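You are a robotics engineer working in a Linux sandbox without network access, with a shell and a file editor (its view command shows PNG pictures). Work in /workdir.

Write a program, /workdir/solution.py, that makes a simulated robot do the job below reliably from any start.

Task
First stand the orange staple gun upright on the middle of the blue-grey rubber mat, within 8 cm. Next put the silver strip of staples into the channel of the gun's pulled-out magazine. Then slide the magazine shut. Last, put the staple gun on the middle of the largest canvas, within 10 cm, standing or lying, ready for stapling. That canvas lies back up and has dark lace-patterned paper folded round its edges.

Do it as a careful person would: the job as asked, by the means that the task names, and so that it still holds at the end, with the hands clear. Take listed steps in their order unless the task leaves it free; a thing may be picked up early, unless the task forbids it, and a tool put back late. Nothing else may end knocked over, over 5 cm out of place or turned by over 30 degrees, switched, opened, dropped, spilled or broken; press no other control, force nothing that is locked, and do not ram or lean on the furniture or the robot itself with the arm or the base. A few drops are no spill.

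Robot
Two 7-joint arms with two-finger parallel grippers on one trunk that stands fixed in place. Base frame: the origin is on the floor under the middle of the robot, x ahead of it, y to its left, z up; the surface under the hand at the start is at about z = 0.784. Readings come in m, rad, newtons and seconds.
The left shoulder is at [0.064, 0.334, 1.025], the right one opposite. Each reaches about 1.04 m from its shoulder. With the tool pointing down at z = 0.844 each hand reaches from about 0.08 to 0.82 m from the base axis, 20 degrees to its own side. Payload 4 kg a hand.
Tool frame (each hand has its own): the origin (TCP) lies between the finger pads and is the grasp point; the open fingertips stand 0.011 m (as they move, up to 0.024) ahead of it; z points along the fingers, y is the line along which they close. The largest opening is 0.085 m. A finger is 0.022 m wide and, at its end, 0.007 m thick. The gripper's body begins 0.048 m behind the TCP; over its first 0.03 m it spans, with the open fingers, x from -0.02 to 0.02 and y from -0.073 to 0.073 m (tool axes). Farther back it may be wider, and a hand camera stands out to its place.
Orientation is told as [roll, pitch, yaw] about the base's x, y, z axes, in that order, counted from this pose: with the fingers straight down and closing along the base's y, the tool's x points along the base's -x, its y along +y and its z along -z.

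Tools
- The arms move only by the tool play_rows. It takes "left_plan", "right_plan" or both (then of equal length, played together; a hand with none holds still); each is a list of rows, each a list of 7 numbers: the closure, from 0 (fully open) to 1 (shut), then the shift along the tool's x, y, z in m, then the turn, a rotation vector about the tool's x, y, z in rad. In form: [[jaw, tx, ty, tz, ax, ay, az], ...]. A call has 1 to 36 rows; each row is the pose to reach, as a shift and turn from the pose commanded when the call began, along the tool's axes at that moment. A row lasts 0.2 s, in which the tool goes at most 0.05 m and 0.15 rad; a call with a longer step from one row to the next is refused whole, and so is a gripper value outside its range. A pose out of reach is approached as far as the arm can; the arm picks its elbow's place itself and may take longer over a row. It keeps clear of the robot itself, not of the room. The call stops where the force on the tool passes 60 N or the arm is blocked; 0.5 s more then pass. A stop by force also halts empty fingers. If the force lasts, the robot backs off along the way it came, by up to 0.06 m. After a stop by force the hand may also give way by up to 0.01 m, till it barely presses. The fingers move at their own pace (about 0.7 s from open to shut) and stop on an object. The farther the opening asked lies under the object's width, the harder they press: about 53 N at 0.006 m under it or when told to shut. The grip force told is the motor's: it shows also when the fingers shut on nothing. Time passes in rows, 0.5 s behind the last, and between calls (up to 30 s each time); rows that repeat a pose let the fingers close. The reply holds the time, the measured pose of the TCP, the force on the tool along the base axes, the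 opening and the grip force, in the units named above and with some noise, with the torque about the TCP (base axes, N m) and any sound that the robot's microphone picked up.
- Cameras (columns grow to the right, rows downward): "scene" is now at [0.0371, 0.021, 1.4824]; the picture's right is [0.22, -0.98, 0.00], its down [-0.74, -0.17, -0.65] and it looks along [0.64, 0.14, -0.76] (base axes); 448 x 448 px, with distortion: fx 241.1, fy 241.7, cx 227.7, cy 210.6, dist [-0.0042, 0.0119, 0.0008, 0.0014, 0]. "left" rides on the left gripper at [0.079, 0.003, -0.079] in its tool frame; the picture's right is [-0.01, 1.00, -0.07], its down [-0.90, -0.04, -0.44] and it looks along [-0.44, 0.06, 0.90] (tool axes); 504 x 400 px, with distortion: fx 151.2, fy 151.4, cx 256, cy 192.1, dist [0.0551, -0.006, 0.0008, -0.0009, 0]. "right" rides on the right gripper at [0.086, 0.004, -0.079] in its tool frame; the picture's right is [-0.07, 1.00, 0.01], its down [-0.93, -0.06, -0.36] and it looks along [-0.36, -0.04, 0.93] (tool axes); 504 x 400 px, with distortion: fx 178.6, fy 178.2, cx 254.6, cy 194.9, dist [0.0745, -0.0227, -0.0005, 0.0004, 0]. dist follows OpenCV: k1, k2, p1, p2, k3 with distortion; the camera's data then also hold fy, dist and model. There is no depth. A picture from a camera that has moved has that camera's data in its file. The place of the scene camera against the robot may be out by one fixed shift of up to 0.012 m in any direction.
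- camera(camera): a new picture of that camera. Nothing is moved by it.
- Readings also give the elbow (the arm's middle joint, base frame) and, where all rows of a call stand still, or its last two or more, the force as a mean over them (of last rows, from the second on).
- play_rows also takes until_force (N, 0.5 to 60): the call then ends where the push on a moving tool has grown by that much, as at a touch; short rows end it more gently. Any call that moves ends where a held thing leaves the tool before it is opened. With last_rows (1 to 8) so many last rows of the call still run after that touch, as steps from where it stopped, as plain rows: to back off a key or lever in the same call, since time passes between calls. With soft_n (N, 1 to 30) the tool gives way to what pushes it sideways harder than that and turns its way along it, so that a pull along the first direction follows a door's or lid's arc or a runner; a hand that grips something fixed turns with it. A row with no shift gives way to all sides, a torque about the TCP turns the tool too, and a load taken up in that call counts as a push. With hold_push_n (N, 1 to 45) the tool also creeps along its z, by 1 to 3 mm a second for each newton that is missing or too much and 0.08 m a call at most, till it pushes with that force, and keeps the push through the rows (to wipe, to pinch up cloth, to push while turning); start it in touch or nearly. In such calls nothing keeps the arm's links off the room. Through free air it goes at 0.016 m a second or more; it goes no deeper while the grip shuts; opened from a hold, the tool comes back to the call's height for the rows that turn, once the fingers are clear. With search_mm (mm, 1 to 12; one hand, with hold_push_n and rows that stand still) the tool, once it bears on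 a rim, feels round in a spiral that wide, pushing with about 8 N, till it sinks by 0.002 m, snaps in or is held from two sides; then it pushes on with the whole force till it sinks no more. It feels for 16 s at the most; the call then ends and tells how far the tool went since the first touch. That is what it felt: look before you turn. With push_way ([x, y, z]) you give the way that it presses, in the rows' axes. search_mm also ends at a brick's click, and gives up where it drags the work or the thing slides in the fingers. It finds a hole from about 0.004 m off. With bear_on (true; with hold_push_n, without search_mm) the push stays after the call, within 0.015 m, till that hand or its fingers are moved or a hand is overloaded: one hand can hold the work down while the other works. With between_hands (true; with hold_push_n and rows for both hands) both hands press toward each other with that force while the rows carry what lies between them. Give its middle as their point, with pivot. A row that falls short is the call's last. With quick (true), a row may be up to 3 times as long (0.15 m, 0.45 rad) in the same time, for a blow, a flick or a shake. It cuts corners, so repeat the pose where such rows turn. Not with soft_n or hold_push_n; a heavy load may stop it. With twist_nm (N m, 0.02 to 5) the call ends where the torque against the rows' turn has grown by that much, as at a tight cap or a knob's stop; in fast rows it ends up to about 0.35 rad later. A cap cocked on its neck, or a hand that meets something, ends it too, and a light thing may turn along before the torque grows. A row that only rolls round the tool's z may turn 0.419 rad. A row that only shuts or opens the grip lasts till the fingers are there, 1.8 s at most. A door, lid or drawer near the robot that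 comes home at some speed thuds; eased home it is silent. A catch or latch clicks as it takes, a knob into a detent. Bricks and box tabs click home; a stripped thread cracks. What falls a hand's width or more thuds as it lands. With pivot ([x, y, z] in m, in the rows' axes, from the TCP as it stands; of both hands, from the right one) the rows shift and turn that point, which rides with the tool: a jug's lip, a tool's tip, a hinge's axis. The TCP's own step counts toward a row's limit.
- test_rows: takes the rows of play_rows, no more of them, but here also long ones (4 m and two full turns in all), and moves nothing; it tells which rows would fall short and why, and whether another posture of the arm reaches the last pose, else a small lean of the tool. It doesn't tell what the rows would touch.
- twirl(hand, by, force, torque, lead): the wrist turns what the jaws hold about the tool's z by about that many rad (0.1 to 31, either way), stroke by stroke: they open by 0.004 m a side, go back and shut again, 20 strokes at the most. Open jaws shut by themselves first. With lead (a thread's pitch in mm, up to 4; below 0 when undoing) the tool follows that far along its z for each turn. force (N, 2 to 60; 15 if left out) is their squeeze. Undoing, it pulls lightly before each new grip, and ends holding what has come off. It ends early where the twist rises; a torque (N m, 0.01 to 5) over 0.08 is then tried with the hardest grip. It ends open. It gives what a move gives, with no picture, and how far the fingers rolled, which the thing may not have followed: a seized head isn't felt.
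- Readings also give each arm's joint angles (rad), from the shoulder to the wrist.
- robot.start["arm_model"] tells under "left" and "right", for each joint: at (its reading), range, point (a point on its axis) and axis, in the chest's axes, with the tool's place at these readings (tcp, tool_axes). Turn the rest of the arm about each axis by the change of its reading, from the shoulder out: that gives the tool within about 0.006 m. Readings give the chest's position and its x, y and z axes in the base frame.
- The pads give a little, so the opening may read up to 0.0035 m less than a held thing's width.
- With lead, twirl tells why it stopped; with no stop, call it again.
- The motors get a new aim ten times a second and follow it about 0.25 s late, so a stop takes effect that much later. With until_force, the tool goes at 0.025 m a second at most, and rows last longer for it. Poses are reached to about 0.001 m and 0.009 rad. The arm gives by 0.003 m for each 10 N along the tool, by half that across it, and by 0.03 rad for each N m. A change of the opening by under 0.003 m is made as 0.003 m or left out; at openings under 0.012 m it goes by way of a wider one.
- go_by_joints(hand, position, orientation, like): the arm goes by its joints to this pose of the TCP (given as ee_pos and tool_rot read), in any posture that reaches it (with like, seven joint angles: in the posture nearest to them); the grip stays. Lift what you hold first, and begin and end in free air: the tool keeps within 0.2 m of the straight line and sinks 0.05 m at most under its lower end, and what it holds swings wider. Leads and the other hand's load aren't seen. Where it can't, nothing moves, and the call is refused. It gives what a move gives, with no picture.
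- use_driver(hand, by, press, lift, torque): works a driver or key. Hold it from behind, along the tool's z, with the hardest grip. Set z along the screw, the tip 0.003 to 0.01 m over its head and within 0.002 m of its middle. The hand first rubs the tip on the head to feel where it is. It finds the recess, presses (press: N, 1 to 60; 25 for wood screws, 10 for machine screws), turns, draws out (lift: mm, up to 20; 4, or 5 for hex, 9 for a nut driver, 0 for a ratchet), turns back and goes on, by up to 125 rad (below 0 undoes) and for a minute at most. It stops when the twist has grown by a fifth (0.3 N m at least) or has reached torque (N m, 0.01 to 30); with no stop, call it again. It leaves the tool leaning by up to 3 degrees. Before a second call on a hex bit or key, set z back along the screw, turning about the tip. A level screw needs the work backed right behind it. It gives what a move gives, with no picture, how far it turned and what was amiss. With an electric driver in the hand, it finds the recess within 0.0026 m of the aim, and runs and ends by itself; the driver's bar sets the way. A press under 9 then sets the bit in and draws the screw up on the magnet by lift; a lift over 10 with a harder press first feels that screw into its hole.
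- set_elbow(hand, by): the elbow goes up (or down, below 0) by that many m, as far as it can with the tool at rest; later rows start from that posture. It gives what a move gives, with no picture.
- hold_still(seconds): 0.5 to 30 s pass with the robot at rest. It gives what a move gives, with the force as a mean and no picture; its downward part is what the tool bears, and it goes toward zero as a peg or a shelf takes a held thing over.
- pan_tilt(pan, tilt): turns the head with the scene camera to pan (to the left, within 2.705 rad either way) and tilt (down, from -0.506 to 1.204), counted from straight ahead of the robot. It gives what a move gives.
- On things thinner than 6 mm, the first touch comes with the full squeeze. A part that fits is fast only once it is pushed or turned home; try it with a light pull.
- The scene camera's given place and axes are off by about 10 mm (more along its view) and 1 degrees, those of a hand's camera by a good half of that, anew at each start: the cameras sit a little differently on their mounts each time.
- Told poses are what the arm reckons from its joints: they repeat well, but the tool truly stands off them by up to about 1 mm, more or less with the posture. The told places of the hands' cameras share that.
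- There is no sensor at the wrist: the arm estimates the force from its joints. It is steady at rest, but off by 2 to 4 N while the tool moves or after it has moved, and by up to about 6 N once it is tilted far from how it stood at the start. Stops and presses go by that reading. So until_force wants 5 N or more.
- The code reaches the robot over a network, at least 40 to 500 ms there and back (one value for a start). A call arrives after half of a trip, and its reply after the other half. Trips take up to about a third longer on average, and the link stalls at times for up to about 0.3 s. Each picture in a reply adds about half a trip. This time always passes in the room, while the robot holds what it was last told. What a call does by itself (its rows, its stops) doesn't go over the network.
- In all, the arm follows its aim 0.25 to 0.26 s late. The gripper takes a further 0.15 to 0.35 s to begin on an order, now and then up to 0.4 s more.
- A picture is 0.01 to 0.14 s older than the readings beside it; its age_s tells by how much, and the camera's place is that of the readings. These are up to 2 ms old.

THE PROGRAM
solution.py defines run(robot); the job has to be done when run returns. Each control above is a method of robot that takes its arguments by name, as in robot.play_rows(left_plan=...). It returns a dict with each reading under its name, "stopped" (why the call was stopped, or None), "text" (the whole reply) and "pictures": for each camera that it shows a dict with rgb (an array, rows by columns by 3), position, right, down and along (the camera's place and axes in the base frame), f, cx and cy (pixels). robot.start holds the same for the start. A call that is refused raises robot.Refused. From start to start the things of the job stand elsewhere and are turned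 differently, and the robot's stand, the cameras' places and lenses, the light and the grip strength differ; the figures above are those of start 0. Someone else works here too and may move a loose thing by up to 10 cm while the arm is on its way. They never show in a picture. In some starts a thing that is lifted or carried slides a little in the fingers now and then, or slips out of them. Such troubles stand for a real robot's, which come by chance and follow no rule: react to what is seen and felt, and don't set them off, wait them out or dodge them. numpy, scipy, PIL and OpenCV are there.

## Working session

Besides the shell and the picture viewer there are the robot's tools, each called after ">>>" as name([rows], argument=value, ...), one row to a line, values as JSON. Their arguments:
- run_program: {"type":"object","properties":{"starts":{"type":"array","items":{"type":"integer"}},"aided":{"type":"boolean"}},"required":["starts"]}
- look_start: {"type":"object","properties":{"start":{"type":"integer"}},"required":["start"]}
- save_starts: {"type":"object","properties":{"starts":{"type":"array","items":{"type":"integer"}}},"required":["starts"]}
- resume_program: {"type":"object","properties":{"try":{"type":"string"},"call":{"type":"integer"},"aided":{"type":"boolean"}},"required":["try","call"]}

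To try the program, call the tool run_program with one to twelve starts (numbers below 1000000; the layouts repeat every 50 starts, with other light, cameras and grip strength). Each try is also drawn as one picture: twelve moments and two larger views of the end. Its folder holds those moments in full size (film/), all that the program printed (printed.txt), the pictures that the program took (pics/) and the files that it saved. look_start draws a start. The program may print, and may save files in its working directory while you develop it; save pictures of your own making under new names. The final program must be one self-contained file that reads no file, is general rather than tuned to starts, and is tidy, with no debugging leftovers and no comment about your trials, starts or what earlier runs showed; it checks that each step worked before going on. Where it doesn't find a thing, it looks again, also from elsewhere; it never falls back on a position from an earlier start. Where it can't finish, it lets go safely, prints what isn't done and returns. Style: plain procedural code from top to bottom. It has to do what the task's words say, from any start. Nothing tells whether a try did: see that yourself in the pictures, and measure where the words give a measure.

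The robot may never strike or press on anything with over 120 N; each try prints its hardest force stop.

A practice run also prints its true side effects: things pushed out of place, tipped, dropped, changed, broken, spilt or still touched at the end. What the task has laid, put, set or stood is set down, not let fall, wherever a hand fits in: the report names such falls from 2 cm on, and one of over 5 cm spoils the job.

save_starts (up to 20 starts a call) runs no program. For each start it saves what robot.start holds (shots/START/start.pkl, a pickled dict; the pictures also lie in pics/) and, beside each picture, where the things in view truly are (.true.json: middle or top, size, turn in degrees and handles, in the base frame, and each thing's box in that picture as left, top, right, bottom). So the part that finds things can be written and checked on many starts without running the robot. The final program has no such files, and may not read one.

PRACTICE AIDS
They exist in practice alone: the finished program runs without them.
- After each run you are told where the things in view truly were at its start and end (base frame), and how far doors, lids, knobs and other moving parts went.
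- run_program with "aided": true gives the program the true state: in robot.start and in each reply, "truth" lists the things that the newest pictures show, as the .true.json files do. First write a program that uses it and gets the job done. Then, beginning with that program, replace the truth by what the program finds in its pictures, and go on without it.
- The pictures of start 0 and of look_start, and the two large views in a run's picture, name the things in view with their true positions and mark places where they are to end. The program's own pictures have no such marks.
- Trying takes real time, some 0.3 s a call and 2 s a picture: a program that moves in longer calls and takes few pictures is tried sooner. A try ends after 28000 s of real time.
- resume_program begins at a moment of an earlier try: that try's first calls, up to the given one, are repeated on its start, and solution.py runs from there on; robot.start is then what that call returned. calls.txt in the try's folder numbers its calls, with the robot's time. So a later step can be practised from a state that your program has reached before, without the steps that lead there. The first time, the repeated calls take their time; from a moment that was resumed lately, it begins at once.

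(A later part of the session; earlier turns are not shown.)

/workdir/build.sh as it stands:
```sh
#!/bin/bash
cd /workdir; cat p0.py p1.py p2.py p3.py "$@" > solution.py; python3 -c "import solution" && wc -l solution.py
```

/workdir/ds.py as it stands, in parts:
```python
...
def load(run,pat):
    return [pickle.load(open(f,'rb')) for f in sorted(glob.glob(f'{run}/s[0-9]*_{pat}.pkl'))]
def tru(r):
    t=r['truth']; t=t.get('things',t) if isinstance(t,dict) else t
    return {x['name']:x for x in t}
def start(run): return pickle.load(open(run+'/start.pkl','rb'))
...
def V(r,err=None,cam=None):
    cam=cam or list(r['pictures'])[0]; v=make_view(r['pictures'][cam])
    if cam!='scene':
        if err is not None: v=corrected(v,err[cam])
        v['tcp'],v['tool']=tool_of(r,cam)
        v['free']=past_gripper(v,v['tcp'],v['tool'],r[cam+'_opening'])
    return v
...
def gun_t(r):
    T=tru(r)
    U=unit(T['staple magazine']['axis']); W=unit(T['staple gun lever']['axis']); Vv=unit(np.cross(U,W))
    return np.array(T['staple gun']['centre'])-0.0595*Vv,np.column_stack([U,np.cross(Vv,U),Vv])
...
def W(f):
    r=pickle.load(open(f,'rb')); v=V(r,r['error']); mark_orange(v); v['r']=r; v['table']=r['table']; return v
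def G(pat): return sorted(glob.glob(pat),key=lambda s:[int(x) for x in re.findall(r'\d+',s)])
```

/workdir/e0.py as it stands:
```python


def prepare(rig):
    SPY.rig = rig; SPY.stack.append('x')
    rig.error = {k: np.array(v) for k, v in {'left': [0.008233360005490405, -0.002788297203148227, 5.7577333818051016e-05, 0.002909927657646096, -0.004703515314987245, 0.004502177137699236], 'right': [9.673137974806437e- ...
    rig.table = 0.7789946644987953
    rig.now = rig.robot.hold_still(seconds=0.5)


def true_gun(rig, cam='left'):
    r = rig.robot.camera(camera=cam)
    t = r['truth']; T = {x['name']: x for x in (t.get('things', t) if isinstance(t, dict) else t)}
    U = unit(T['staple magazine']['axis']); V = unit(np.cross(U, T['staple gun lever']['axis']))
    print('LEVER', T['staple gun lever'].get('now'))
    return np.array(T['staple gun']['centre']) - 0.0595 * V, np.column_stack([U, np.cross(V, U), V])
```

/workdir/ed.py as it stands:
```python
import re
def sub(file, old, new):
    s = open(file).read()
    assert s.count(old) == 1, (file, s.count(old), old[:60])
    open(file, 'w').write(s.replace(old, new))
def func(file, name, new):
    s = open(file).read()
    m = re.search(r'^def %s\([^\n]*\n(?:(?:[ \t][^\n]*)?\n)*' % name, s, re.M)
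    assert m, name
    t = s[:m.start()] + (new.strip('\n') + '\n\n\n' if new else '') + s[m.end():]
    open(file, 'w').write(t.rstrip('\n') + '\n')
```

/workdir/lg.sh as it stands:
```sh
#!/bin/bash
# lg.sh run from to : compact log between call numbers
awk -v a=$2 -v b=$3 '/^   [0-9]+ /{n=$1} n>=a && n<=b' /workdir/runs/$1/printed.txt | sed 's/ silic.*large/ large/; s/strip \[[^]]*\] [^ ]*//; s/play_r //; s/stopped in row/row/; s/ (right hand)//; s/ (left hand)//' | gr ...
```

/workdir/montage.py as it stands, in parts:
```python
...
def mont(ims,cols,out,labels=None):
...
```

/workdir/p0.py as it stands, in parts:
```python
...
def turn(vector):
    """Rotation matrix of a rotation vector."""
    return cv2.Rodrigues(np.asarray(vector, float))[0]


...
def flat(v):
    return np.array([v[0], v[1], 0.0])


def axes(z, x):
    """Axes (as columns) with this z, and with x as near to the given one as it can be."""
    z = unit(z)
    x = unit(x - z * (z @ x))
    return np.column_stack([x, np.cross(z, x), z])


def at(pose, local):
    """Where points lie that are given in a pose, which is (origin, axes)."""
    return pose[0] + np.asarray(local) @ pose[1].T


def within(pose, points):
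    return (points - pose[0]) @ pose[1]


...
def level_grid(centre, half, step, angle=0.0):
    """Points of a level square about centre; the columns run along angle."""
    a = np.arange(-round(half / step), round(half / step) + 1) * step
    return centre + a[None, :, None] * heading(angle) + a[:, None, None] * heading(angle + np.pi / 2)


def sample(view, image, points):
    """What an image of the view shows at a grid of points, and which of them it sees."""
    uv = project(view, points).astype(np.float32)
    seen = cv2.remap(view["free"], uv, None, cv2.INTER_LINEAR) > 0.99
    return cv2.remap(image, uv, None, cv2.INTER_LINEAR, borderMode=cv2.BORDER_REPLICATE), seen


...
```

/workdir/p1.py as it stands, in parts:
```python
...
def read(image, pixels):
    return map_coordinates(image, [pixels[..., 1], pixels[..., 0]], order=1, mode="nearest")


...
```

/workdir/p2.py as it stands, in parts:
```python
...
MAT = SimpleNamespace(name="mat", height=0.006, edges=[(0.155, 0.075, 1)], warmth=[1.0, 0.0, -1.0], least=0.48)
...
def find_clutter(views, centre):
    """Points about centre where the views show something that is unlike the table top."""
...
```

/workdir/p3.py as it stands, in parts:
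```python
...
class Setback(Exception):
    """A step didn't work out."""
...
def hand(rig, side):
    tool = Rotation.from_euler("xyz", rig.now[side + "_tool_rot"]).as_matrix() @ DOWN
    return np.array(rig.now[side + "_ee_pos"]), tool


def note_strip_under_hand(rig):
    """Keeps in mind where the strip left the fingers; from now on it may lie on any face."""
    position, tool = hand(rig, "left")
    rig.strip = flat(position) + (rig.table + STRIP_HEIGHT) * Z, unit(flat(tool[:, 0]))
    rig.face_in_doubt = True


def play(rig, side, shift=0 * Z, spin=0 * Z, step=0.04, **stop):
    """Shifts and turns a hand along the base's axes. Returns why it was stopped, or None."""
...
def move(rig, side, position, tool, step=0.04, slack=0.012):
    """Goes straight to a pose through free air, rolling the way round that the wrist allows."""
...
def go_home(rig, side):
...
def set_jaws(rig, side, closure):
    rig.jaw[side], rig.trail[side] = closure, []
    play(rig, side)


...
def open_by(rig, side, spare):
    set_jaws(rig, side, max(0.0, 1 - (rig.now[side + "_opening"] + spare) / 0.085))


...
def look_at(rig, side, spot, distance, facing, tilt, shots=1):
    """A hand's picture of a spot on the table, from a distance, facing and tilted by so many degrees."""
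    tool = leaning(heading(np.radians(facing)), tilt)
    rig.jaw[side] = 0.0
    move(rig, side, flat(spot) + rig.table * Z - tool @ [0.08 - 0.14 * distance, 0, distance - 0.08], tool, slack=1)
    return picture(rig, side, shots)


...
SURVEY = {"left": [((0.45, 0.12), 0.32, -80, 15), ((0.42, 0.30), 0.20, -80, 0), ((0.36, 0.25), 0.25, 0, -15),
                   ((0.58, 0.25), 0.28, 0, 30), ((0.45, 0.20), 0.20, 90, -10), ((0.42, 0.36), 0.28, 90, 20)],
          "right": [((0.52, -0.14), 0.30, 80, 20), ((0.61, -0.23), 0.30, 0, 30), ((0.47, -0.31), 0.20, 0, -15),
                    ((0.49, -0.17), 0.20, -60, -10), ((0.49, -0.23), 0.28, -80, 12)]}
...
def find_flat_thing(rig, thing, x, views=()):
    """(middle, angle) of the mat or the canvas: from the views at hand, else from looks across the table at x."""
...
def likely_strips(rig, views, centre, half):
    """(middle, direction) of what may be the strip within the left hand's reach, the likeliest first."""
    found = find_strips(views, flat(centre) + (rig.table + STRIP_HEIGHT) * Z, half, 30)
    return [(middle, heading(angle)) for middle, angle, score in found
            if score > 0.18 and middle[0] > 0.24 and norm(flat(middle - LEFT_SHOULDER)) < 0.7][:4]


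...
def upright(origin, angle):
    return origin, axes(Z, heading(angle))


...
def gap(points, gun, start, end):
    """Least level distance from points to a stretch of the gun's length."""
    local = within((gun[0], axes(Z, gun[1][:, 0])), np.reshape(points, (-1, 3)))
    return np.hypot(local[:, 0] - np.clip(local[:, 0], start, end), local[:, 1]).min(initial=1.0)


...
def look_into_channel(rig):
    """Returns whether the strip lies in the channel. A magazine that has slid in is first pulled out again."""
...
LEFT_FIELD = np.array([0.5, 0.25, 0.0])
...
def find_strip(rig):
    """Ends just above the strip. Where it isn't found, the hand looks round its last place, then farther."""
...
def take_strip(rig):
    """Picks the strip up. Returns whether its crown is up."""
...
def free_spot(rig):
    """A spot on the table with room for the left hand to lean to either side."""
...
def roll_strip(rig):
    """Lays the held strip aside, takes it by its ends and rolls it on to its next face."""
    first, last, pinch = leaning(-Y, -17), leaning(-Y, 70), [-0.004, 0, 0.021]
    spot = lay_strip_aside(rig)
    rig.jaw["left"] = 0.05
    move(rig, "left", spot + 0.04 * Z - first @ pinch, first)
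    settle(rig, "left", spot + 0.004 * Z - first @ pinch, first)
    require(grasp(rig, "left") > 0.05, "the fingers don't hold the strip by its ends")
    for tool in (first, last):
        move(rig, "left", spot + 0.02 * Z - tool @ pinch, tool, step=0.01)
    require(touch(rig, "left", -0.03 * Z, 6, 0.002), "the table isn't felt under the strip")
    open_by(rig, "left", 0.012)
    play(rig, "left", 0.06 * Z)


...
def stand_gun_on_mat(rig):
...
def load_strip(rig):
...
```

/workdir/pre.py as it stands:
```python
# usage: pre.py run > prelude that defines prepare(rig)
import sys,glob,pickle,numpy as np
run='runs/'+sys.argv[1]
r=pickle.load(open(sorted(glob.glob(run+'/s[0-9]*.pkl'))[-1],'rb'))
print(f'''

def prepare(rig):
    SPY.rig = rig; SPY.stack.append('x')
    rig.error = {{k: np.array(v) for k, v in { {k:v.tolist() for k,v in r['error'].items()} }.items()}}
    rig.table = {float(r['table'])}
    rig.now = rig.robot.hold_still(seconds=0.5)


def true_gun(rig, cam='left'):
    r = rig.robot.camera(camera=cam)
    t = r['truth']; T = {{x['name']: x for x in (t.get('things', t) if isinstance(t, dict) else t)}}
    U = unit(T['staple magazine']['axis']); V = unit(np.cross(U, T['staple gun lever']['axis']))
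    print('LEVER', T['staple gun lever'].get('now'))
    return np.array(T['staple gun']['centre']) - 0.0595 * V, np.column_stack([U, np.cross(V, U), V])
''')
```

```bash
cd /workdir && cat > st.py <<'E'
import sys,re
last=None
for l in open('runs/'+sys.argv[1]+'/printed.txt'):
    m=re.match(r'   (\d+) pic \w+ TRUE.* strip (\[[^\]]*\] \S+)',l)
    if m:
        o=m[2]
        if o!=last: print('  ',m[1],o)
        last=o
    elif re.match(r'Setback|While|Not done|END|REFUSED|DROP|> \S*(clear_channel|roll_strip|seat_strip|crown_is_up|look_into_channel) ',l): print(l[:90].rstrip())
E
python3 st.py 058_start20510; ./lg.sh 058_start20510 36 62 100 | grep -v pic | sed 's/ q\[.*//'
```

```text
   4 [0.386, 0.116, 0.794] -171.0/90
> do_job/look_into_channel False 0.5s
> do_job/clear_channel None 0.1s
   69 [0.499, 0.248, 0.785] 90.0/90
> do_job/look_into_channel False 0.6s
> do_job/roll_strip None 0.1s
   119 [0.502, 0.262, 0.783] -89.0/180
> take_strip/crown_is_up False 0.0s
   150 [0.502, 0.261, 0.783] -88.0/180
> do_job/roll_strip None 0.1s
   196 [0.501, 0.254, 0.785] 90.0/90
> do_job/roll_strip None 0.1s
   236 [0.501, 0.27, 0.783] -85.0/180
> take_strip/crown_is_up False 0.0s
   268 [0.501, 0.269, 0.783] -84.0/180
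> do_job/roll_strip None 0.1s
   309 [0.501, 0.245, 0.783] -93.0/180
> take_strip/crown_is_up False 0.0s
   337 [0.501, 0.245, 0.783] -94.0/180
> do_job/roll_strip None 0.1s
   381 [0.501, 0.256, 0.785] 92.0/90
> do_job/roll_strip None 0.1s
   421 [0.501, 0.254, 0.783] 91.0/0
> take_strip/crown_is_up True 0.0s
   455 [0.502, 0.253, 0.783] 88.0/0
Setback while loading the strip: the left hand lost its hold
> do_job/look_into_channel False 0.6s
> take_strip/crown_is_up False 0.0s
   529 [0.493, 0.22, 0.783] -90.0/180
> do_job/roll_strip None 0.1s
   567 [0.501, 0.251, 0.785] 90.0/90
> do_job/roll_strip None 0.1s
   643 [0.501, 0.252, 0.783] 90.0/0
> take_strip/crown_is_up True 0.0s
   676 [0.501, 0.254, 0.783] 85.0/0
   703 [0.386, 0.113, 0.821] 179.0/0
> do_job/seat_strip None 0.1s
   717 [0.389, 0.112, 0.792] 178.0/0
> do_job/look_into_channel True 0.5s
   744 [16.201, -29.593, -99.997] 177.0/0
END t 1275.1 calls 775
   36 L t276 [0.3849, 0.1342, 0.8645] F[-0.4, -1.1, 1.4] o0.0684/0
   37 L t278 [0.3876, 0.1212, 0.8179] F[0.6, 1.8, 1.7] o0.0684/0
   38 L t279 [0.3863, 0.1208, 0.8181] F[0.5, 2.1, 1.9] o0.0684/0
   39 L t279 [0.3872, 0.1206, 0.818] F[0.2, 2.5, 2.3] o0.0684/0
   40 L t280 [0.3874, 0.1208, 0.8184] F[1.0, 3.5, 0.9] o0.0684/0
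   41 L t281 [0.3866, 0.1208, 0.8188] F[0.0, 2.8, 1.6] o0.0684/0
   42 L t283 [0.3867, 0.1205, 0.8185] F[0.1, 3.1, 0.6] o0.0168/48
   43 L t285 [0.3865, 0.1205, 0.8184] F[-1.0, 0.8, 0.2] o0.0684/0
   44 L t286 [0.387, 0.1207, 0.8188] F[-1.2, 3.0, 1.0] o0.0684/0
   45 L t287 [0.3869, 0.1207, 0.8187] F[-1.2, 2.8, 0.8] o0.0684/0
   46 L t288 [0.3873, 0.1199, 0.8188] F[-1.8, 3.4, 0.5] o0.0684/0
   47 L t289 [0.3863, 0.1198, 0.8185] F[-0.7, 3.1, 0.3] o0.0684/0
   48 L t290 [0.3866, 0.1198, 0.8186] F[-0.7, 2.9, 0.1] o0.0684/0
   49 L t292 [0.3867, 0.1199, 0.8186] F[0.3, 2.4, 0.3] o0.0168/48
   50 L t293 [0.3867, 0.12, 0.8184] F[0.0, 2.4, 0.4] o0.0677/0
   51 L t294 [0.3868, 0.1202, 0.8207] F[0.0, 0.9, -1.9] o0.0677/0
   52 L t295 [0.387, 0.1205, 0.8204] F[0.0, 1.2, -0.6] o0.0677/0
   53 L t296 [0.387, 0.1204, 0.8206] F[0.0, 1.3, -0.6] o0.0677/0
   54 L t297 [0.3875, 0.1197, 0.8201] F[0.0, 1.8, 1.6] o0.0677/0
   55 L t298 [0.3867, 0.1198, 0.8203] F[-0.1, 2.1, 0.7] o0.0677/0
   56 L t299 [0.3863, 0.1201, 0.8204] F[-0.1, 1.0, 1.5] o0.0079/48
   57 L t300 [0.3863, 0.1201, 0.8204] F[-0.4, 1.1, 0.9] o0.0079/48
   58 L t301 [0.3861, 0.1207, 0.8453] F[-0.5, 0.4, 0.1] o0.0079/47
   59 L t302 [0.387, 0.2082, 0.845] F[1.0, -1.4, 0.6] o0.0079/48
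> lay_strip_aside/free_spot [0.5   0.25  0.779] 0.0s
   60 L t306 [0.5049, 0.25, 0.8459] F[-0.9, -0.4, 0.0] o0.0079/48
   61 L t309 [0.5047, 0.2492, 0.8113] F[0.8, -1.0, 0.9] o0.0079/48
   62 L t310 [0.505, 0.2492, 0.8113] F[0.7, -1.0, 1.0] o0.0079/48
```

```bash
cd /workdir && (./lg.sh 058_start20510 218 234 190;./lg.sh 058_start20510 292 306 190) | grep -v pic | sed 's/ q\[.*el....//; s/the force on the tool.*//'
```

```text
   218 L t515 [0.5006, 0.2395, 0.8372] F[-1.9, -1.0, 0.5] o0.0811/0   
   219 L t517 [0.5003, 0.2395, 0.8019] F[-0.1, -1.9, 0.2] o0.0811/0   
   220 L t518 [0.5003, 0.2393, 0.802] F[1.0, -1.5, 0.4] o0.0811/0   
   221 L t519 [0.5009, 0.24, 0.8017] F[0.0, -1.5, -0.7] o0.0811/0   
   222 L t520 [0.5009, 0.2402, 0.8016] F[-0.1, -2.0, -0.4] o0.0811/0   
   223 L t520 [0.501, 0.239, 0.8019] F[-0.6, -2.0, -0.7] o0.0811/0   
   224 L t522 [0.5007, 0.2391, 0.8021] F[-1.7, -1.6, 1.1] o0.0600/48   
   225 L t523 [0.5004, 0.2401, 0.8175] F[-0.4, -2.2, 0.4] o0.0600/48   
   226 L t526 [0.5015, 0.2675, 0.8134] F[2.0, -0.8, 7.4] o0.0600/48   
   227 L t528 [0.5015, 0.2674, 0.8112] F[0.7, 0.1, 1.3] o0.0600/47 6 row 4: 
   228 L t529 [0.5016, 0.2667, 0.8086] F[2.7, 1.0, 0.5] o0.0600/48 6 row 4: 
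   229 L t531 [0.5015, 0.2665, 0.8084] F[0.6, 0.5, 2.5] o0.0600/48 6 row 3: 
   230 L t532 [0.5016, 0.2664, 0.8085] F[1.5, 1.0, 1.6] o0.0720/0   
   231 L t533 [0.5011, 0.2676, 0.8687] F[1.5, 1.9, 0.5] o0.0720/0   
   232 L t534 [0.5014, 0.2684, 0.9891] F[1.7, 2.0, -0.4] o0.0271/0   
   233 L t538 [0.5055, 0.2493, 0.9887] F[0.0, -1.1, 0.0] o0.0271/0   
   234 L t540 [0.505, 0.2507, 0.8969] F[0.1, -0.7, 0.5] o0.0271/0   
   292 L t606 [0.5055, 0.2499, 0.8676] F[1.1, 0.2, -1.1] o0.0259/0   
> roll_strip/lay_strip_aside [0.5002 0.2499 0.7795] 0.0s
   293 L t609 [0.5001, 0.2398, 0.8387] F[1.4, -0.5, 0.2] o0.0816/0   
   294 L t611 [0.4994, 0.2402, 0.802] F[0.3, -2.8, 0.9] o0.0816/0   
   295 L t612 [0.4998, 0.2404, 0.802] F[0.3, -2.6, 0.9] o0.0816/0   
   296 L t612 [0.5005, 0.239, 0.8025] F[-1.2, -1.8, 0.2] o0.0816/0   
   297 L t613 [0.5003, 0.24, 0.8022] F[-0.7, -1.9, 0.7] o0.0816/0   
   298 L t615 [0.5004, 0.2398, 0.8026] F[0.2, -1.2, 0.3] o0.0600/48   
   299 L t616 [0.5006, 0.2403, 0.818] F[0.4, -1.8, -0.5] o0.0600/48   
   300 L t620 [0.5003, 0.2679, 0.8125] F[2.5, 0.8, 3.3] o0.0600/48   
   301 L t621 [0.5004, 0.2675, 0.8117] F[2.5, 1.3, 1.2] o0.0600/47 6 row 3: 
   302 L t622 [0.5005, 0.2675, 0.8112] F[1.6, 0.1, 2.4] o0.0600/46 6 row 3: 
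   303 L t624 [0.5005, 0.2681, 0.8117] F[1.8, 2.1, 2.3] o0.0727/0   
   304 L t625 [0.5001, 0.2686, 0.8716] F[1.7, 0.7, 1.3] o0.0727/0   
   305 L t626 [0.4996, 0.2697, 0.9892] F[1.8, 1.5, -0.4] o0.0269/0   
   306 L t630 [0.5051, 0.2501, 0.9885] F[-0.1, -0.8, -0.1] o0.0269/0   
```

```bash
cd /workdir && grep -E "play_r L.*o0\.0(59|60)" runs/058_start20510/printed.txt | awk '{print}' | sed 's/the force on the tool.*//; s/play_r L//; s/stopped in//; s/(left hand)//' | grep -E "0\.26[0-9]*, 0\.[78]" | cut -c1-170; for r in $(grep -l "roll_strip" runs/0[2-5]*/printed.txt | grep -v 058); do echo $r $(grep -E "play_r L.*o0\.07[12]" $r | awk '{print $7}' | tr -d ']' | awk '$1<0.83') table $(grep -m1 -E "free_spot" $r | awk '{print $5}'); done
```

```text
   109  t373 [0.5003, 0.2686, 0.8141] F[4.4, -2.1, 10.7] o0.0600/48 q[-1.08  1.54 -1.16  1.63  0.17  0.95  1.82] el1.04   
   110  t374 [0.5009, 0.2689, 0.812] F[0.4, 2.4, 3.3] o0.0600/48 q[-1.08  1.52 -1.16  1.63  0.17  0.94  1.82] el1.05 6  row 4 : 
   111  t376 [0.501, 0.2684, 0.8099] F[1.8, 0.8, 1.4] o0.0600/48 q[-1.08  1.52 -1.15  1.64  0.18  0.93  1.81] el1.05 6  row 4 : 
   112  t377 [0.5012, 0.2683, 0.81] F[1.7, 0.3, 2.0] o0.0600/47 q[-1.08  1.52 -1.16  1.64  0.18  0.93  1.81] el1.05 6  row 3 : 
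   185  t469 [0.5004, 0.2679, 0.8138] F[0.9, 0.6, 6.5] o0.0600/48 q[-1.11  1.65 -1.31  1.62  0.37  0.99  1.65] el1.00   
   186  t470 [0.5006, 0.2678, 0.8122] F[0.9, 2.8, 1.3] o0.0600/48 q[-1.11  1.64 -1.31  1.63  0.38  0.98  1.64] el1.00 6  row 4 : 
   187  t472 [0.5013, 0.2675, 0.8108] F[2.5, 0.0, 0.9] o0.0600/48 q[-1.11  1.63 -1.3   1.63  0.38  0.97  1.63] el1.00 6  row 3 : 
   188  t473 [0.5011, 0.2675, 0.8095] F[2.3, 0.7, 3.1] o0.0600/48 q[-1.11  1.63 -1.3   1.63  0.38  0.97  1.63] el1.01 6  row 3 : 
   189  t474 [0.5014, 0.2674, 0.8091] F[0.5, -0.1, 1.6] o0.0600/47 q[-1.11  1.63 -1.3   1.64  0.38  0.96  1.63] el1.01 6  row 4 : 
   226  t526 [0.5015, 0.2675, 0.8134] F[2.0, -0.8, 7.4] o0.0600/48 q[-1.12  1.7  -1.37  1.62  0.45  1.02  1.58] el0.98   
   227  t528 [0.5015, 0.2674, 0.8112] F[0.7, 0.1, 1.3] o0.0600/47 q[-1.12  1.69 -1.37  1.62  0.46  1.01  1.57] el0.98 6  row 4 : 
   228  t529 [0.5016, 0.2667, 0.8086] F[2.7, 1.0, 0.5] o0.0600/48 q[-1.11  1.68 -1.36  1.62  0.46  1.    1.57] el0.98 6  row 4 : 
   229  t531 [0.5015, 0.2665, 0.8084] F[0.6, 0.5, 2.5] o0.0600/48 q[-1.12  1.68 -1.36  1.63  0.46  1.    1.57] el0.98 6  row 3 : 
   300  t620 [0.5003, 0.2679, 0.8125] F[2.5, 0.8, 3.3] o0.0600/48 q[-1.13  1.73 -1.4   1.62  0.49  1.03  1.55] el0.97   
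   301  t621 [0.5004, 0.2675, 0.8117] F[2.5, 1.3, 1.2] o0.0600/47 q[-1.13  1.72 -1.4   1.62  0.49  1.03  1.55] el0.97 6  row 3 : 
   302  t622 [0.5005, 0.2675, 0.8112] F[1.6, 0.1, 2.4] o0.0600/46 q[-1.12  1.72 -1.4   1.62  0.49  1.03  1.54] el0.97 6  row 3 : 
   372  t711 [0.5, 0.2668, 0.8101] F[2.8, 0.0, 4.6] o0.0600/47 q[-1.12  1.73 -1.4   1.61  0.49  1.03  1.55] el0.96   
   373  t712 [0.5003, 0.2672, 0.8087] F[1.9, 0.7, 1.2] o0.0600/48 q[-1.12  1.73 -1.4   1.61  0.49  1.03  1.55] el0.96 6  row 3 : 
   374  t714 [0.5001, 0.2673, 0.8076] F[1.0, 0.8, 3.0] o0.0600/48 q[-1.12  1.73 -1.39  1.61  0.49  1.03  1.55] el0.96 6  row 3 : 
   412  t767 [0.5001, 0.2684, 0.81] F[1.2, 1.7, 0.4] o0.0600/48 q[-1.13  1.75 -1.42  1.61  0.52  1.04  1.54] el0.95   
   413  t770 [0.5008, 0.2673, 0.7997] F[1.5, 0.6, 3.7] o0.0600/48 q[-1.13  1.76 -1.4   1.61  0.52  1.03  1.54] el0.95 6  row 8 : 
   414  t771 [0.5007, 0.2674, 0.7995] F[1.7, 3.6, 2.5] o0.0600/47 q[-1.13  1.76 -1.4   1.61  0.52  1.03  1.54] el0.95 6  row 4 : 
   558  t955 [0.501, 0.2675, 0.8106] F[1.2, 1.3, 0.8] o0.0600/48 q[-1.04  1.48 -1.04  1.61 -0.01  0.96  1.98] el1.07   
   559  t958 [0.5011, 0.2672, 0.7995] F[1.8, 1.4, 3.7] o0.0600/48 q[-1.04  1.49 -1.03  1.61  0.    0.94  1.99] el1.07 6  row 9 : 
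   560  t959 [0.5006, 0.2673, 0.7997] F[0.9, 1.3, 2.2] o0.0600/48 q[-1.04  1.49 -1.03  1.61  0.    0.94  1.99] el1.06 6  row 3 : 
   634  t1051 [0.5, 0.2667, 0.8105] F[1.3, 1.6, 0.4] o0.0600/48 q[-1.07  1.52 -1.12  1.62  0.1   0.95  1.89] el1.05   
   635  t1054 [0.5005, 0.2666, 0.7994] F[1.7, 0.5, 2.1] o0.0600/48 q[-1.06  1.54 -1.11  1.61  0.11  0.94  1.89] el1.04 6  row 9 : 
   636  t1055 [0.5005, 0.2666, 0.7991] F[1.0, 1.1, 2.8] o0.0600/47 q[-1.06  1.54 -1.11  1.62  0.11  0.94  1.89] el1.04 6  row 4 : 
runs/025_start5/printed.txt table 0.7892]
runs/026_start14/printed.txt table check_grip
runs/027_start14/printed.txt table 0.7847]
runs/033_start5/printed.txt table 0.7892]
runs/035_start5/printed.txt 0.8152 0.8153 0.8148 0.8149 0.815 table
runs/050_start259/printed.txt 0.7994 table 0.7776]
runs/054_start7105/printed.txt 0.81 table 0.789]
```

```bash
cd /workdir && cat > t62.py <<'E'
from ds import *
import sys
ims=[]
for run in sys.argv[1:]:
    fs=G(f'runs/{run}/s*_survey.pkl')
    vs=[W(f) for f in fs]; r=pickle.load(open(G(f'runs/{run}/s[0-9]*.pkl')[-1],'rb'))
    vs=[V(v['r'],r['error']) for v in vs]; c=np.array([0.5,0.25,r['table']])
    grid=level_grid(c,0.3,0.0015)
    a=[sample(v,v['rgb'],grid) for v in vs]
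    im=(sum(x*1.0*s[...,None] for x,s in a)/np.maximum(sum(s*1 for x,s in a),1)[...,None]).astype(np.uint8)
    for cc,col in ((c,(0,255,0)),(flat(c),(255,0,0))):
      for p in find_clutter(vs,cc):
        cv2.circle(im,tuple(int(k) for k in np.round((p-c)[:2]/0.0015+200)),0,col,-1)
    cv2.circle(im,(200,200),3,(255,255,0),-1)
    ims.append(np.ascontiguousarray(im[::-1]))
mont(ims,3,'v/a.png')
E
python3 t62.py 057_start20510 057_start20611 057_start20000; grep -n "LEFT_FIELD" p3.py
```

```text
532:LEFT_FIELD = np.array([0.5, 0.25, 0.0])
568:    for centre, half in last_seen + [(at(rig.gun, [0.22, 0, 0]), 0.14), (LEFT_FIELD, 0.32)]:
624:    clutter = find_clutter(rig.views, LEFT_FIELD)
628:        return min(0.1, near_gun, gap(clutter, upright(spot, np.pi / 2), 0.0, 0.08)) - 0.05 * norm(spot - LEFT_FIELD)
630:    spots = level_grid(LEFT_FIELD, 0.2, 0.02).reshape(-1, 3)
775:        rig.strip = next(iter(likely_strips(rig, rig.views, LEFT_FIELD, 0.32)), None)
```

View /workdir/v/a.png

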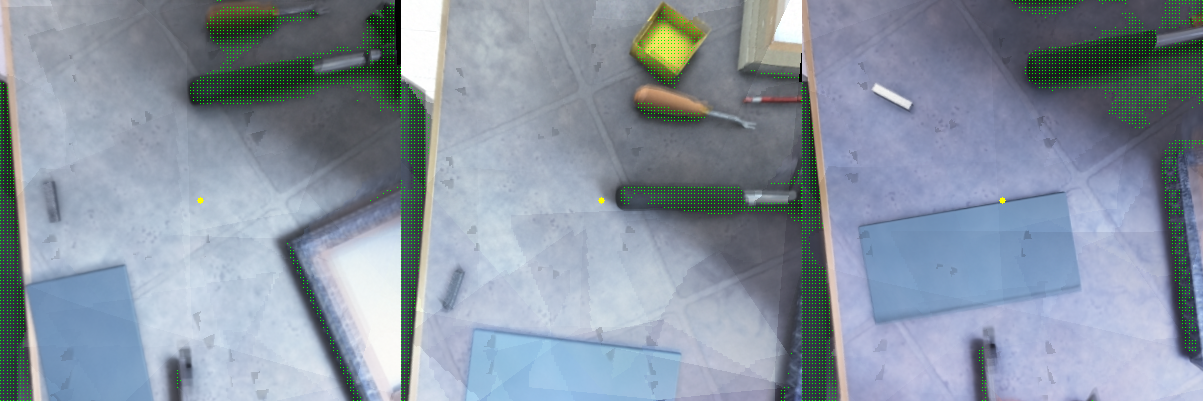

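```bash
cd /workdir && cat > /tmp/e.py <<'E'
from ed import *
func('p3.py','free_spot','''def free_spot(rig):
    """A spot on the bare table with room for the left hand to lean over to the left."""
    field = LEFT_FIELD + rig.table * Z
    clutter = find_clutter(rig.views, field + 0.08 * Y)

    def room(spot):
        near_gun = gap(np.linspace(spot - 0.1 * Y, spot, 5), rig.gun, -0.1, 0.2)
        near_mat = gap(spot, upright(*rig.mat), -0.11, 0.11) - 0.03
        near_clutter = gap(clutter, upright(spot, np.pi / 2), 0.0, 0.18)
        return min(0.09, near_gun, near_mat, near_clutter) - 0.05 * norm(spot - field)

    spots = level_grid(field, 0.22, 0.02).reshape(-1, 3)
    return max(spots[np.abs(spots[:, 0] - 0.47) < 0.12], key=room)
''')
E
PYTHONPATH=. python3 /tmp/e.py; cat > t63.py <<'E'
from ds import *
exec(open('p3.py').read())
runs={}
for d in G('runs/0[2-5]*'):
    if len(G(d+'/s*_survey.pkl'))>=11 and G(d+'/s*look_into_channel.pkl'): runs[int(d.split('start')[1])%50]=d
ims=[];L=[]
for k,run in sorted(runs.items()):
    r=pickle.load(open(G(run+'/s*look_into_channel.pkl')[0],'rb'))
    vs=[V(pickle.load(open(f,'rb')),r['error']) for f in G(run+'/s*_survey.pkl')]
    m=tru(start(run))['silicone iron rest']
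    rig=SimpleNamespace(views=vs,table=r['table'],gun=gun_t(r),mat=(np.array(m['centre']),np.radians(m['yaw']+90)))
    spot=free_spot(rig); c=np.array([0.48,0.33,r['table']]); st=0.0036
    grid=level_grid(c,0.33,st)[:,25:-30]
    a=[sample(v,v['rgb'],grid) for v in vs]
    im=np.ascontiguousarray((sum(x*1.0*s[...,None] for x,s in a)/np.maximum(sum(s*1 for x,s in a),1)[...,None]).astype(np.uint8))
    P=lambda p: tuple(int(k) for k in np.round((p-grid[0,0])[:2]/st))
    cv2.line(im,P(at(rig.gun,[-0.1,0,0])),P(at(rig.gun,[0.205,0,0])),(255,100,0),3)
    cv2.polylines(im,[np.array([P(spot+[x,y,0]) for x,y in ((-.05,-.015),(.05,-.015),(.073,.07),(.045,.11),(.045,.22),(-.045,.22),(-.045,.11),(-.073,.07))])],True,(0,255,0))
    ims.append(np.ascontiguousarray(im[::-1])); L.append(k); print(k,spot[:2].round(2),end='; ')
mont(ims,10,'v/a.png',L)
E
python3 t63.py
```

```text
0 [0.36 0.27]; 1 [0.48 0.33]; 2 [0.58 0.05]; 3 [0.38 0.35]; 4 [0.42 0.29]; 5 [0.46 0.31]; 6 [0.48 0.25]; 7 [0.38 0.33]; 8 [0.52 0.17]; 9 [0.36 0.25]; 10 [0.5  0.13]; 11 [0.46 0.35]; 12 [0.5  0.25]; 13 [0.36 0.31]; 14 [0.48 0.25]; 15 [0.42 0.45]; 16 [0.5  0.25]; 17 [0.5  0.13]; 18 [0.5  0.25]; 19 [0.36 0.25]; 20 [0.46 0.31]; 21 [0.36 0.45]; 22 [0.4  0.25]; 23 [0.42 0.31]; 24 [0.44 0.39]; 25 [0.44 0.39]; 26 [0.38 0.25]; 27 [0.36 0.39]; 29 [0.46 0.31]; 30 [0.46 0.33]; 31 [0.44 0.37]; 32 [0.42 0.43]; 33 [0.38 0.25]; 34 [0.56 0.07]; 36 [0.46 0.37]; 37 [0.54 0.11]; 38 [0.36 0.27]; 39 [0.4  0.33]; 
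```

View /workdir/v/a.png

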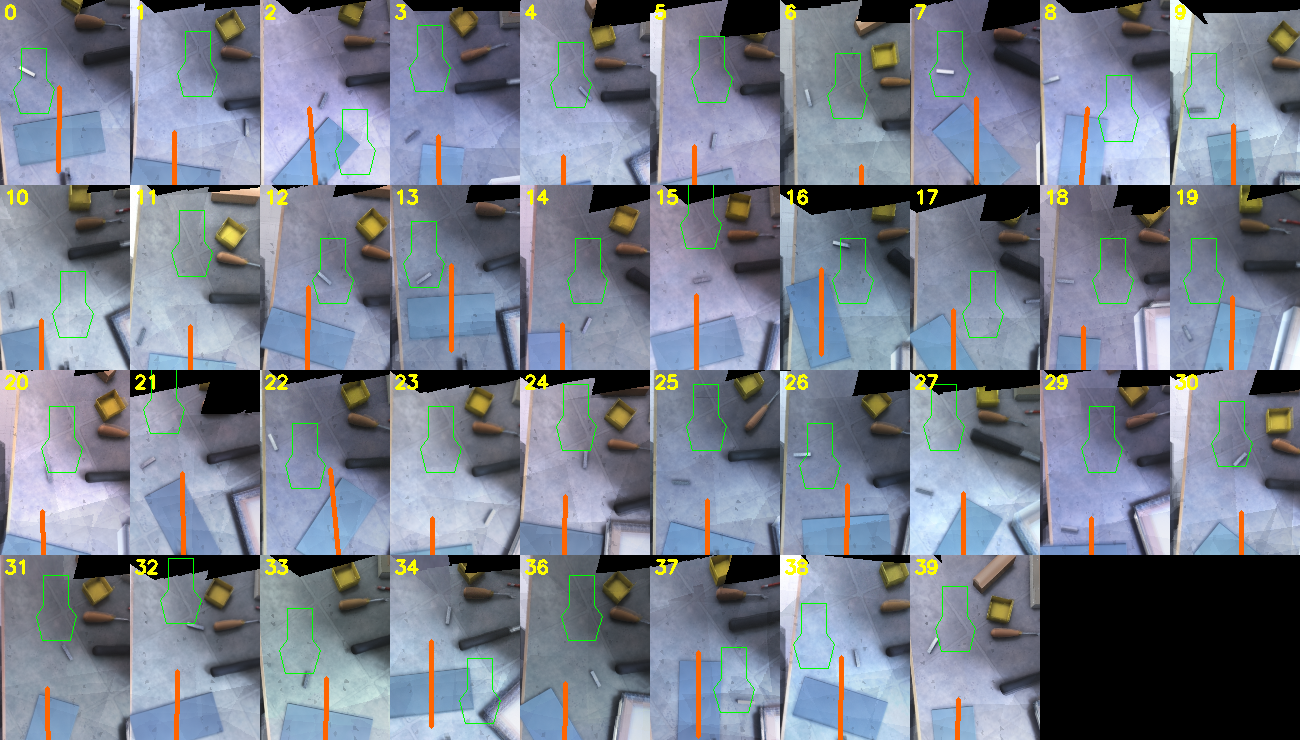

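```bash
cd /workdir && cat > /tmp/e.py <<'E'
from ed import *
sub('p3.py','return max(spots[np.abs(spots[:, 0] - 0.47) < 0.12], key=room)','return max(spots[(np.abs(spots[:, 0] - 0.47) < 0.12) & (within(rig.gun, spots)[:, 0] > 0.14)], key=room)')
E
PYTHONPATH=. python3 /tmp/e.py; python3 t63.py; echo
cat > e13.py <<'E'

_job = do_job
SPOTS = [(0.36, 0.25), (0.36, 0.45), (0.46, 0.47), (0.5, 0.15)]
_fs = free_spot
def free_spot(rig):
    return np.array([*SPOTS.pop(0), rig.table]) if SPOTS else _fs(rig)
def do_job(rig):
    if not rig.views:
        prepare(rig)
        rig.views = [look_at(rig, 'left', *l) for l in SURVEY['left']]
        rig.gun = upright(np.array([0.36, -0.1, rig.table + 0.006]), 1.5)
        rig.strip = next(iter(likely_strips(rig, rig.views, LEFT_FIELD, 0.32)), None)
        go_home(rig, 'left')
        rig.mat = find_flat_thing(rig, MAT, 0.47, rig.views)
        stand_gun_on_mat(rig)
    while SPOTS:
        take_strip(rig); roll_strip(rig)
    find_strip(rig)
E
python3 pre.py 057_start20304 > e0.py; ./build.sh dbg.py e0.py e13.py; grep -B4 -m1 "fit look_into" runs/057_start20304/printed.txt | head -1 | cut -c1-50; grep -n go_by runs/057_start20304/calls.txt | sed -n 7,9p
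```

```text
0 [0.36 0.29]; 1 [0.48 0.33]; 2 [0.38 0.45]; 3 [0.38 0.35]; 4 [0.42 0.29]; 5 [0.46 0.31]; 6 [0.48 0.25]; 7 [0.38 0.33]; 8 [0.42 0.47]; 9 [0.36 0.25]; 10 [0.5  0.13]; 11 [0.46 0.35]; 12 [0.5  0.25]; 13 [0.36 0.31]; 14 [0.48 0.25]; 15 [0.42 0.45]; 16 [0.48 0.31]; 17 [0.46 0.37]; 18 [0.5  0.25]; 19 [0.36 0.25]; 20 [0.46 0.31]; 21 [0.36 0.45]; 22 [0.4  0.25]; 23 [0.42 0.31]; 24 [0.44 0.39]; 25 [0.44 0.39]; 26 [0.38 0.25]; 27 [0.36 0.39]; 29 [0.46 0.31]; 30 [0.46 0.33]; 31 [0.44 0.37]; 32 [0.42 0.43]; 33 [0.38 0.25]; 34 [0.44 0.29]; 36 [0.46 0.37]; 37 [0.36 0.47]; 38 [0.36 0.27]; 39 [0.4  0.33]; 
1441 solution.py
   73 go_by_ R t146 [0.4203, -0.3402, 1.0203] F[0.
69:69 136.2 s go_by_joints
73:73 145.6 s go_by_joints
136:136 213.3 s go_by_joints
```

```bash
cd /workdir && sed -i 's/(0.46, 0.47), (0.5, 0.15)/(0.4, 0.47), (0.5, 0.07)/' e13.py && ./build.sh dbg.py e0.py e13.py
```

```text
1441 solution.py
```

>>> resume_program(try="057_start20304", call=73, aided=true)

```text
start 20304: the program ran to its end; ended at 497 s after 240 calls; force stops 0; side effects: the hand isn't clear of staple strip; picture: runs/059_start20304/film.png
truly, at the start (base frame, m): staple gun middle [0.503, -0.289, 0.801], turned 161.0 degrees; iron rest top [0.353, -0.088, 0.791], turned 101.0 degrees; strip of staples middle [0.472, 0.324, 0.79], turned 43.0 degrees; staple channel top [0.456, -0.14, 0.804], turned 161.0 degrees; staple magazine middle [0.462, -0.123, 0.804], slid to 0.0948 (shut 0.0, open 0.095); large canvas middle [0.833, 0.012, 0.794], turned -63.0 degrees; staple gun lever middle [0.58, -0.288, 0.799], turned to -0.0 degrees (shut 0.0, open 27.0); silicone iron rest middle [0.353, -0.088, 0.789], turned 101.0 degrees; staple lifter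 middle [0.596, 0.425, 0.797], turned -2.0 degrees
truly, at the end (base frame, m): staple gun middle [0.394, -0.107, 0.851], turned 0.0 degrees; iron rest top [0.353, -0.087, 0.791], turned 101.0 degrees; strip of staples middle [0.501, 0.075, 0.792], turned 91.0 degrees; staple channel top [0.394, 0.039, 0.795], turned 0.0 degrees; staple magazine middle [0.394, 0.056, 0.8], slid to 0.0948 (shut 0.0, open 0.095); large canvas middle [0.833, 0.012, 0.794], turned -63.0 degrees; silicone iron rest middle [0.353, -0.087, 0.789], turned 101.0 degrees; staple gun lever middle [0.394, -0.101, 0.928], turned to -0.0 degrees (shut 0.0, open 27.0); black lace paper middle [0.836, 0.012, 0.791], its own corners [[0.636, 0.062, 0.803], [0.776, -0.189, 0.808], [1.039, -0.054, 0.786], [0.907, 0.202, 0.805]], 87% lying open; staple lifter middle [0.596, 0.425, 0.797], turned -2.0 degrees; claw hammer middle [0.687, 0.324, 0.8], turned 4.0 degrees
truly, parts that move: staple magazine slides from 0 (shut) to 95 (open) mm: 94.8 at the start, 94.8 to 94.8 on the way, 94.8 at the end; staple gun lever turns from 0 (shut) to 27 (open) degrees: -0 at the start, -0 to -0 on the way, -0 at the end
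```

```bash
cd /workdir && python3 st.py 059_start20304;  grep -E "play_r L.*o0\.07[12]" runs/059_start20304/printed.txt | awk '$7+0<0.84' | cut -c1-150
```

```text
   4 [0.472, 0.324, 0.79] 43.0/0
> x/roll_strip None 0.1s
   73 [0.361, 0.251, 0.792] 90.0/90
Setback while standing the gun on the mat: the left hand fell short
   116 [0.362, 0.451, 0.792] 90.0/90
> x/roll_strip None 0.0s
> take_strip/crown_is_up False 0.0s
> x/roll_strip None 0.0s
   231 [0.501, 0.075, 0.792] 91.0/90
END t 495.7 calls 240
   225 play_r L t482 [0.5003, 0.0896, 0.807] F[-1.0, 2.3, 3.2] o0.0723/0 q[-0.79  1.59 -1.18  1.8   0.17  0.5   1.71] el1.02   
```

```bash
cd /workdir && (./lg.sh 059_start20304 63 69 170; ./lg.sh 059_start20304 98 108 170; ./lg.sh 059_start20304 143 152 170) | grep -v pic | sed 's/the force on the tool.*//'; ./lg.sh 059_start20304 152 160 | grep -m1 pic; grep -m1 -E "^   15[3-9] pic" runs/059_start20304/printed.txt | cut -c1-200
```

```text
   63 L t253 [0.3594, 0.2395, 0.8246] F[-1.3, 1.5, 1.8] o0.0602/75 q[ 0.39  0.5  -0.2   2.14  0.53  0.74  0.56] el1.39   
   64 L t256 [0.3603, 0.2687, 0.817] F[-0.7, 2.4, 0.8] o0.0602/75 q[-1.31  1.43 -0.99  2.03  0.06  0.78  2.05] el1.09   
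   65 L t259 [0.3601, 0.2686, 0.8074] F[-0.3, 2.9, 2.5] o0.0602/75 q[-1.31  1.44 -0.97  2.03  0.07  0.78  2.06] el1.08 6 row 7: 
   66 L t260 [0.3597, 0.2683, 0.8067] F[-0.3, 2.0, 4.4] o0.0602/75 q[-1.31  1.44 -0.97  2.03  0.07  0.77  2.06] el1.08 6 row 4: 
   67 L t261 [0.3599, 0.2683, 0.8067] F[-1.8, 2.0, 5.8] o0.0730/0 q[-1.31  1.44 -0.97  2.03  0.07  0.77  2.06] el1.08   
   68 L t263 [0.3595, 0.2689, 0.866] F[-0.6, 2.2, 2.9] o0.0730/0 q[-1.34  1.33 -1.08  2.06  0.    0.83  2.  ] el1.13   
   69 L t265 [0.3601, 0.2693, 0.9956] F[-0.9, 3.9, 1.5] o0.0272/0 q[-1.42  1.1  -1.32  2.05 -0.18  0.99  1.85] el1.22   
   98 L t306 [0.3592, 0.441, 0.809] F[-0.8, 0.0, 1.1] o0.0816/0 q[-2.75 -0.57 -2.41  2.3  -0.23  0.35  2.02] el1.38   
   99 L t307 [0.3601, 0.4414, 0.808] F[-1.4, -0.1, 1.5] o0.0816/0 q[-2.75 -0.56 -2.42  2.3  -0.23  0.33  2.02] el1.38   
   100 L t308 [0.3602, 0.4413, 0.8081] F[-1.3, -0.1, 1.6] o0.0816/0 q[-2.75 -0.56 -2.42  2.3  -0.23  0.33  2.02] el1.38   
   101 L t310 [0.3599, 0.4406, 0.8089] F[-0.7, 1.0, 2.4] o0.0602/75 q[-2.74 -0.57 -2.41  2.3  -0.23  0.33  2.02] el1.38   
   102 L t310 [0.3598, 0.4409, 0.8248] F[-1.0, 0.3, 0.4] o0.0602/76 q[-2.71 -0.53 -2.36  2.28 -0.2   0.41  2.01] el1.39   
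   103 L t313 [0.36, 0.4503, 0.8225] F[-1.2, 1.2, 0.7] o0.0602/75 q[-3.06 -0.7  -2.12  2.11 -0.87  1.04  3.06] el1.34   
Setback while standing the gun on the mat: the left hand fell short
   104 L t314 [0.3597, 0.4411, 0.8249] F[0.1, 1.4, 1.5] o0.0602/76 q[-2.43 -0.78 -1.88  2.27 -0.84  0.63  2.66] el1.32   
   105 L t316 [0.3612, 0.4405, 0.809] F[-1.4, 0.6, 1.7] o0.0602/75 q[-2.46 -0.79 -1.95  2.28 -0.9   0.57  2.71] el1.32   
   106 L t317 [0.3611, 0.4405, 0.8087] F[-1.6, 1.4, 2.7] o0.0602/75 q[-2.46 -0.79 -1.95  2.29 -0.92  0.56  2.72] el1.32 7 row 3: 
   107 L t318 [0.3613, 0.4408, 0.8087] F[-1.5, 1.4, 2.0] o0.0602/75 q[-2.47 -0.78 -1.96  2.29 -0.92  0.56  2.72] el1.32 7 row 2: 
   108 L t319 [0.3613, 0.4408, 0.8087] F[-1.5, 1.5, 2.0] o0.0694/0 q[-2.47 -0.78 -1.96  2.29 -0.92  0.56  2.72] el1.32   
   143 L t366 [0.4054, 0.4703, 0.814] F[0.0, 0.9, 2.0] o0.0230/0 q[-0.11  0.53  0.37  2.08 -0.34  0.58  0.72] el1.39   
   144 L t367 [0.4047, 0.47, 0.8736] F[-0.8, 1.4, 1.4] o0.0230/0 q[-0.06  0.4   0.44  2.02 -0.24  0.76  0.63] el1.41   
> roll_strip/lay_strip_aside [0.4004 0.4703 0.786 ] 0.0s
   145 L t370 [0.4009, 0.4598, 0.8452] F[-0.1, 1.9, 1.0] o0.0813/0 q[0.06 0.43 0.23 2.15 0.38 0.56 1.4 ] el1.41   
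   146 L t372 [0.4001, 0.4607, 0.8086] F[-2.1, -0.2, 1.6] o0.0813/0 q[0.08 0.53 0.26 2.19 0.41 0.43 1.35] el1.39   
   147 L t373 [0.4003, 0.4606, 0.8089] F[-2.0, -0.1, 1.8] o0.0813/0 q[0.08 0.53 0.26 2.19 0.41 0.43 1.35] el1.39   
   148 L t375 [0.4002, 0.4605, 0.8091] F[-2.4, 0.3, 1.5] o0.0602/76 q[0.08 0.53 0.26 2.19 0.41 0.43 1.34] el1.39   
   149 L t376 [0.401, 0.4605, 0.825] F[-0.7, 1.2, 2.0] o0.0602/76 q[0.06 0.48 0.24 2.17 0.4  0.48 1.36] el1.40   
   150 L t379 [0.4004, 0.4887, 0.8168] F[-0.1, 2.2, 1.2] o0.0602/75 q[-1.16  1.25 -0.45  1.36 -0.32  1.57  2.53] el1.16   
   151 L t381 [0.4005, 0.4882, 0.8072] F[-1.3, 2.4, 3.2] o0.0602/76 q[-1.16  1.26 -0.44  1.35 -0.31  1.55  2.53] el1.16 6 row 8: 
   152 L t383 [0.4008, 0.4883, 0.8066] F[-0.4, 3.3, 4.5] o0.0602/75 q[-1.16  1.26 -0.44  1.36 -0.31  1.55  2.53] el1.16 6 row 4: 
   159 pic left TRUE 
   159 pic left TRUE 
```

```bash
cd /workdir && cat > /tmp/e.py <<'E'
from ed import *
sub('p3.py','''    open_by(rig, "left", 0.012)
    play(rig, "left", 0.06 * Z)
''','''    open_by(rig, "left", 0.012)
    go_home(rig, "left")
''')
E
PYTHONPATH=. python3 /tmp/e.py; mkdir -p old/v8; cp p?.py dbg.py old/v8/
cat > e14.py <<'E'

DROPS = [(0.152, 0.004, 0), (0.15, 0.0, 25), (0.185, 0.0, 0), (0.152, 0.0, 0), (0.16, -0.007, 5)]
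_seat = seat_strip
def seat_strip(rig):
    if not DROPS:
        return _seat(rig)
    u, w, a = DROPS.pop(0)
    print('DROP', u, w, a)
    height, tool = within(rig.gun, hand(rig, "left")[0])[2], axes(-Z, turn(np.radians(a) * Z) @ rig.gun[1][:, 0])
    move(rig, "left", at(rig.gun, [0.24, 0, height]), tool, step=0.03)
    move(rig, "left", at(rig.gun, [u, w, height]), tool, step=0.02)
    set_jaws(rig, 'left', 0.7); note_strip_under_hand(rig)
    raise Setback('dropped on purpose')
def do_job(rig):
    if not rig.views:
        prepare(rig)
        rig.views = [look_at(rig, 'left', *l) for l in SURVEY['left']]
        rig.gun = upright(np.array([0.36, -0.1, rig.table + 0.006]), 1.5)
        rig.strip = next(iter(likely_strips(rig, rig.views, LEFT_FIELD, 0.32)), None)
        go_home(rig, 'left')
        rig.mat = find_flat_thing(rig, MAT, 0.47, rig.views)
    stand_gun_on_mat(rig)
    load_strip(rig)
E
sed -i 's/^DROPS.*/DROPS = [(0.15, 0.0, 25), (0.185, 0.0, 0), (0.16, -0.007, 5), (0.152, 0.004, 0), (0.152, 0.0, 0)]/' e14.py; ./build.sh dbg.py e0.py e14.py
```

```text
1446 solution.py
```

>>> resume_program(try="057_start20304", call=73, aided=true)

```text
start 20304: the program ran to its end; ended at 963 s after 578 calls; force stops 0; side effects: none; picture: runs/060_start20304/film.png
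truly, at the start (base frame, m): staple gun middle [0.503, -0.289, 0.801], turned 161.0 degrees; iron rest top [0.353, -0.088, 0.791], turned 101.0 degrees; strip of staples middle [0.472, 0.324, 0.79], turned 43.0 degrees; staple channel top [0.456, -0.14, 0.804], turned 161.0 degrees; staple magazine middle [0.462, -0.123, 0.804], slid to 0.0948 (shut 0.0, open 0.095); large canvas middle [0.833, 0.012, 0.794], turned -63.0 degrees; staple gun lever middle [0.58, -0.288, 0.799], turned to -0.0 degrees (shut 0.0, open 27.0); silicone iron rest middle [0.353, -0.088, 0.789], turned 101.0 degrees; staple lifter middle [0.596, 0.425, 0.797], turned -2.0 degrees
truly, at the end (base frame, m): staple gun middle [0.371, -0.08, 0.851], turned 9.0 degrees; iron rest top [0.353, -0.089, 0.791], turned 101.0 degrees; strip of staples middle [0.347, 0.076, 0.799], turned -173.0 degrees; staple channel top [0.349, 0.064, 0.795], turned 9.0 degrees; staple magazine middle [0.346, 0.081, 0.8], slid to 0.0949 (shut 0.0, open 0.095); large canvas middle [0.833, 0.012, 0.794], turned -63.0 degrees; staple gun lever middle [0.37, -0.074, 0.928], turned to -0.0 degrees (shut 0.0, open 27.0); silicone iron rest middle [0.353, -0.089, 0.789], turned 101.0 degrees; staple lifter middle [0.596, 0.425, 0.797], turned -2.0 degrees
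truly, parts that move: staple magazine slides from 0 (shut) to 95 (open) mm: 94.8 at the start, 94.3 to 95 on the way, 94.9 at the end; staple gun lever turns from 0 (shut) to 27 (open) degrees: -0 at the start, -0 to -0 on the way, -0 at the end
```

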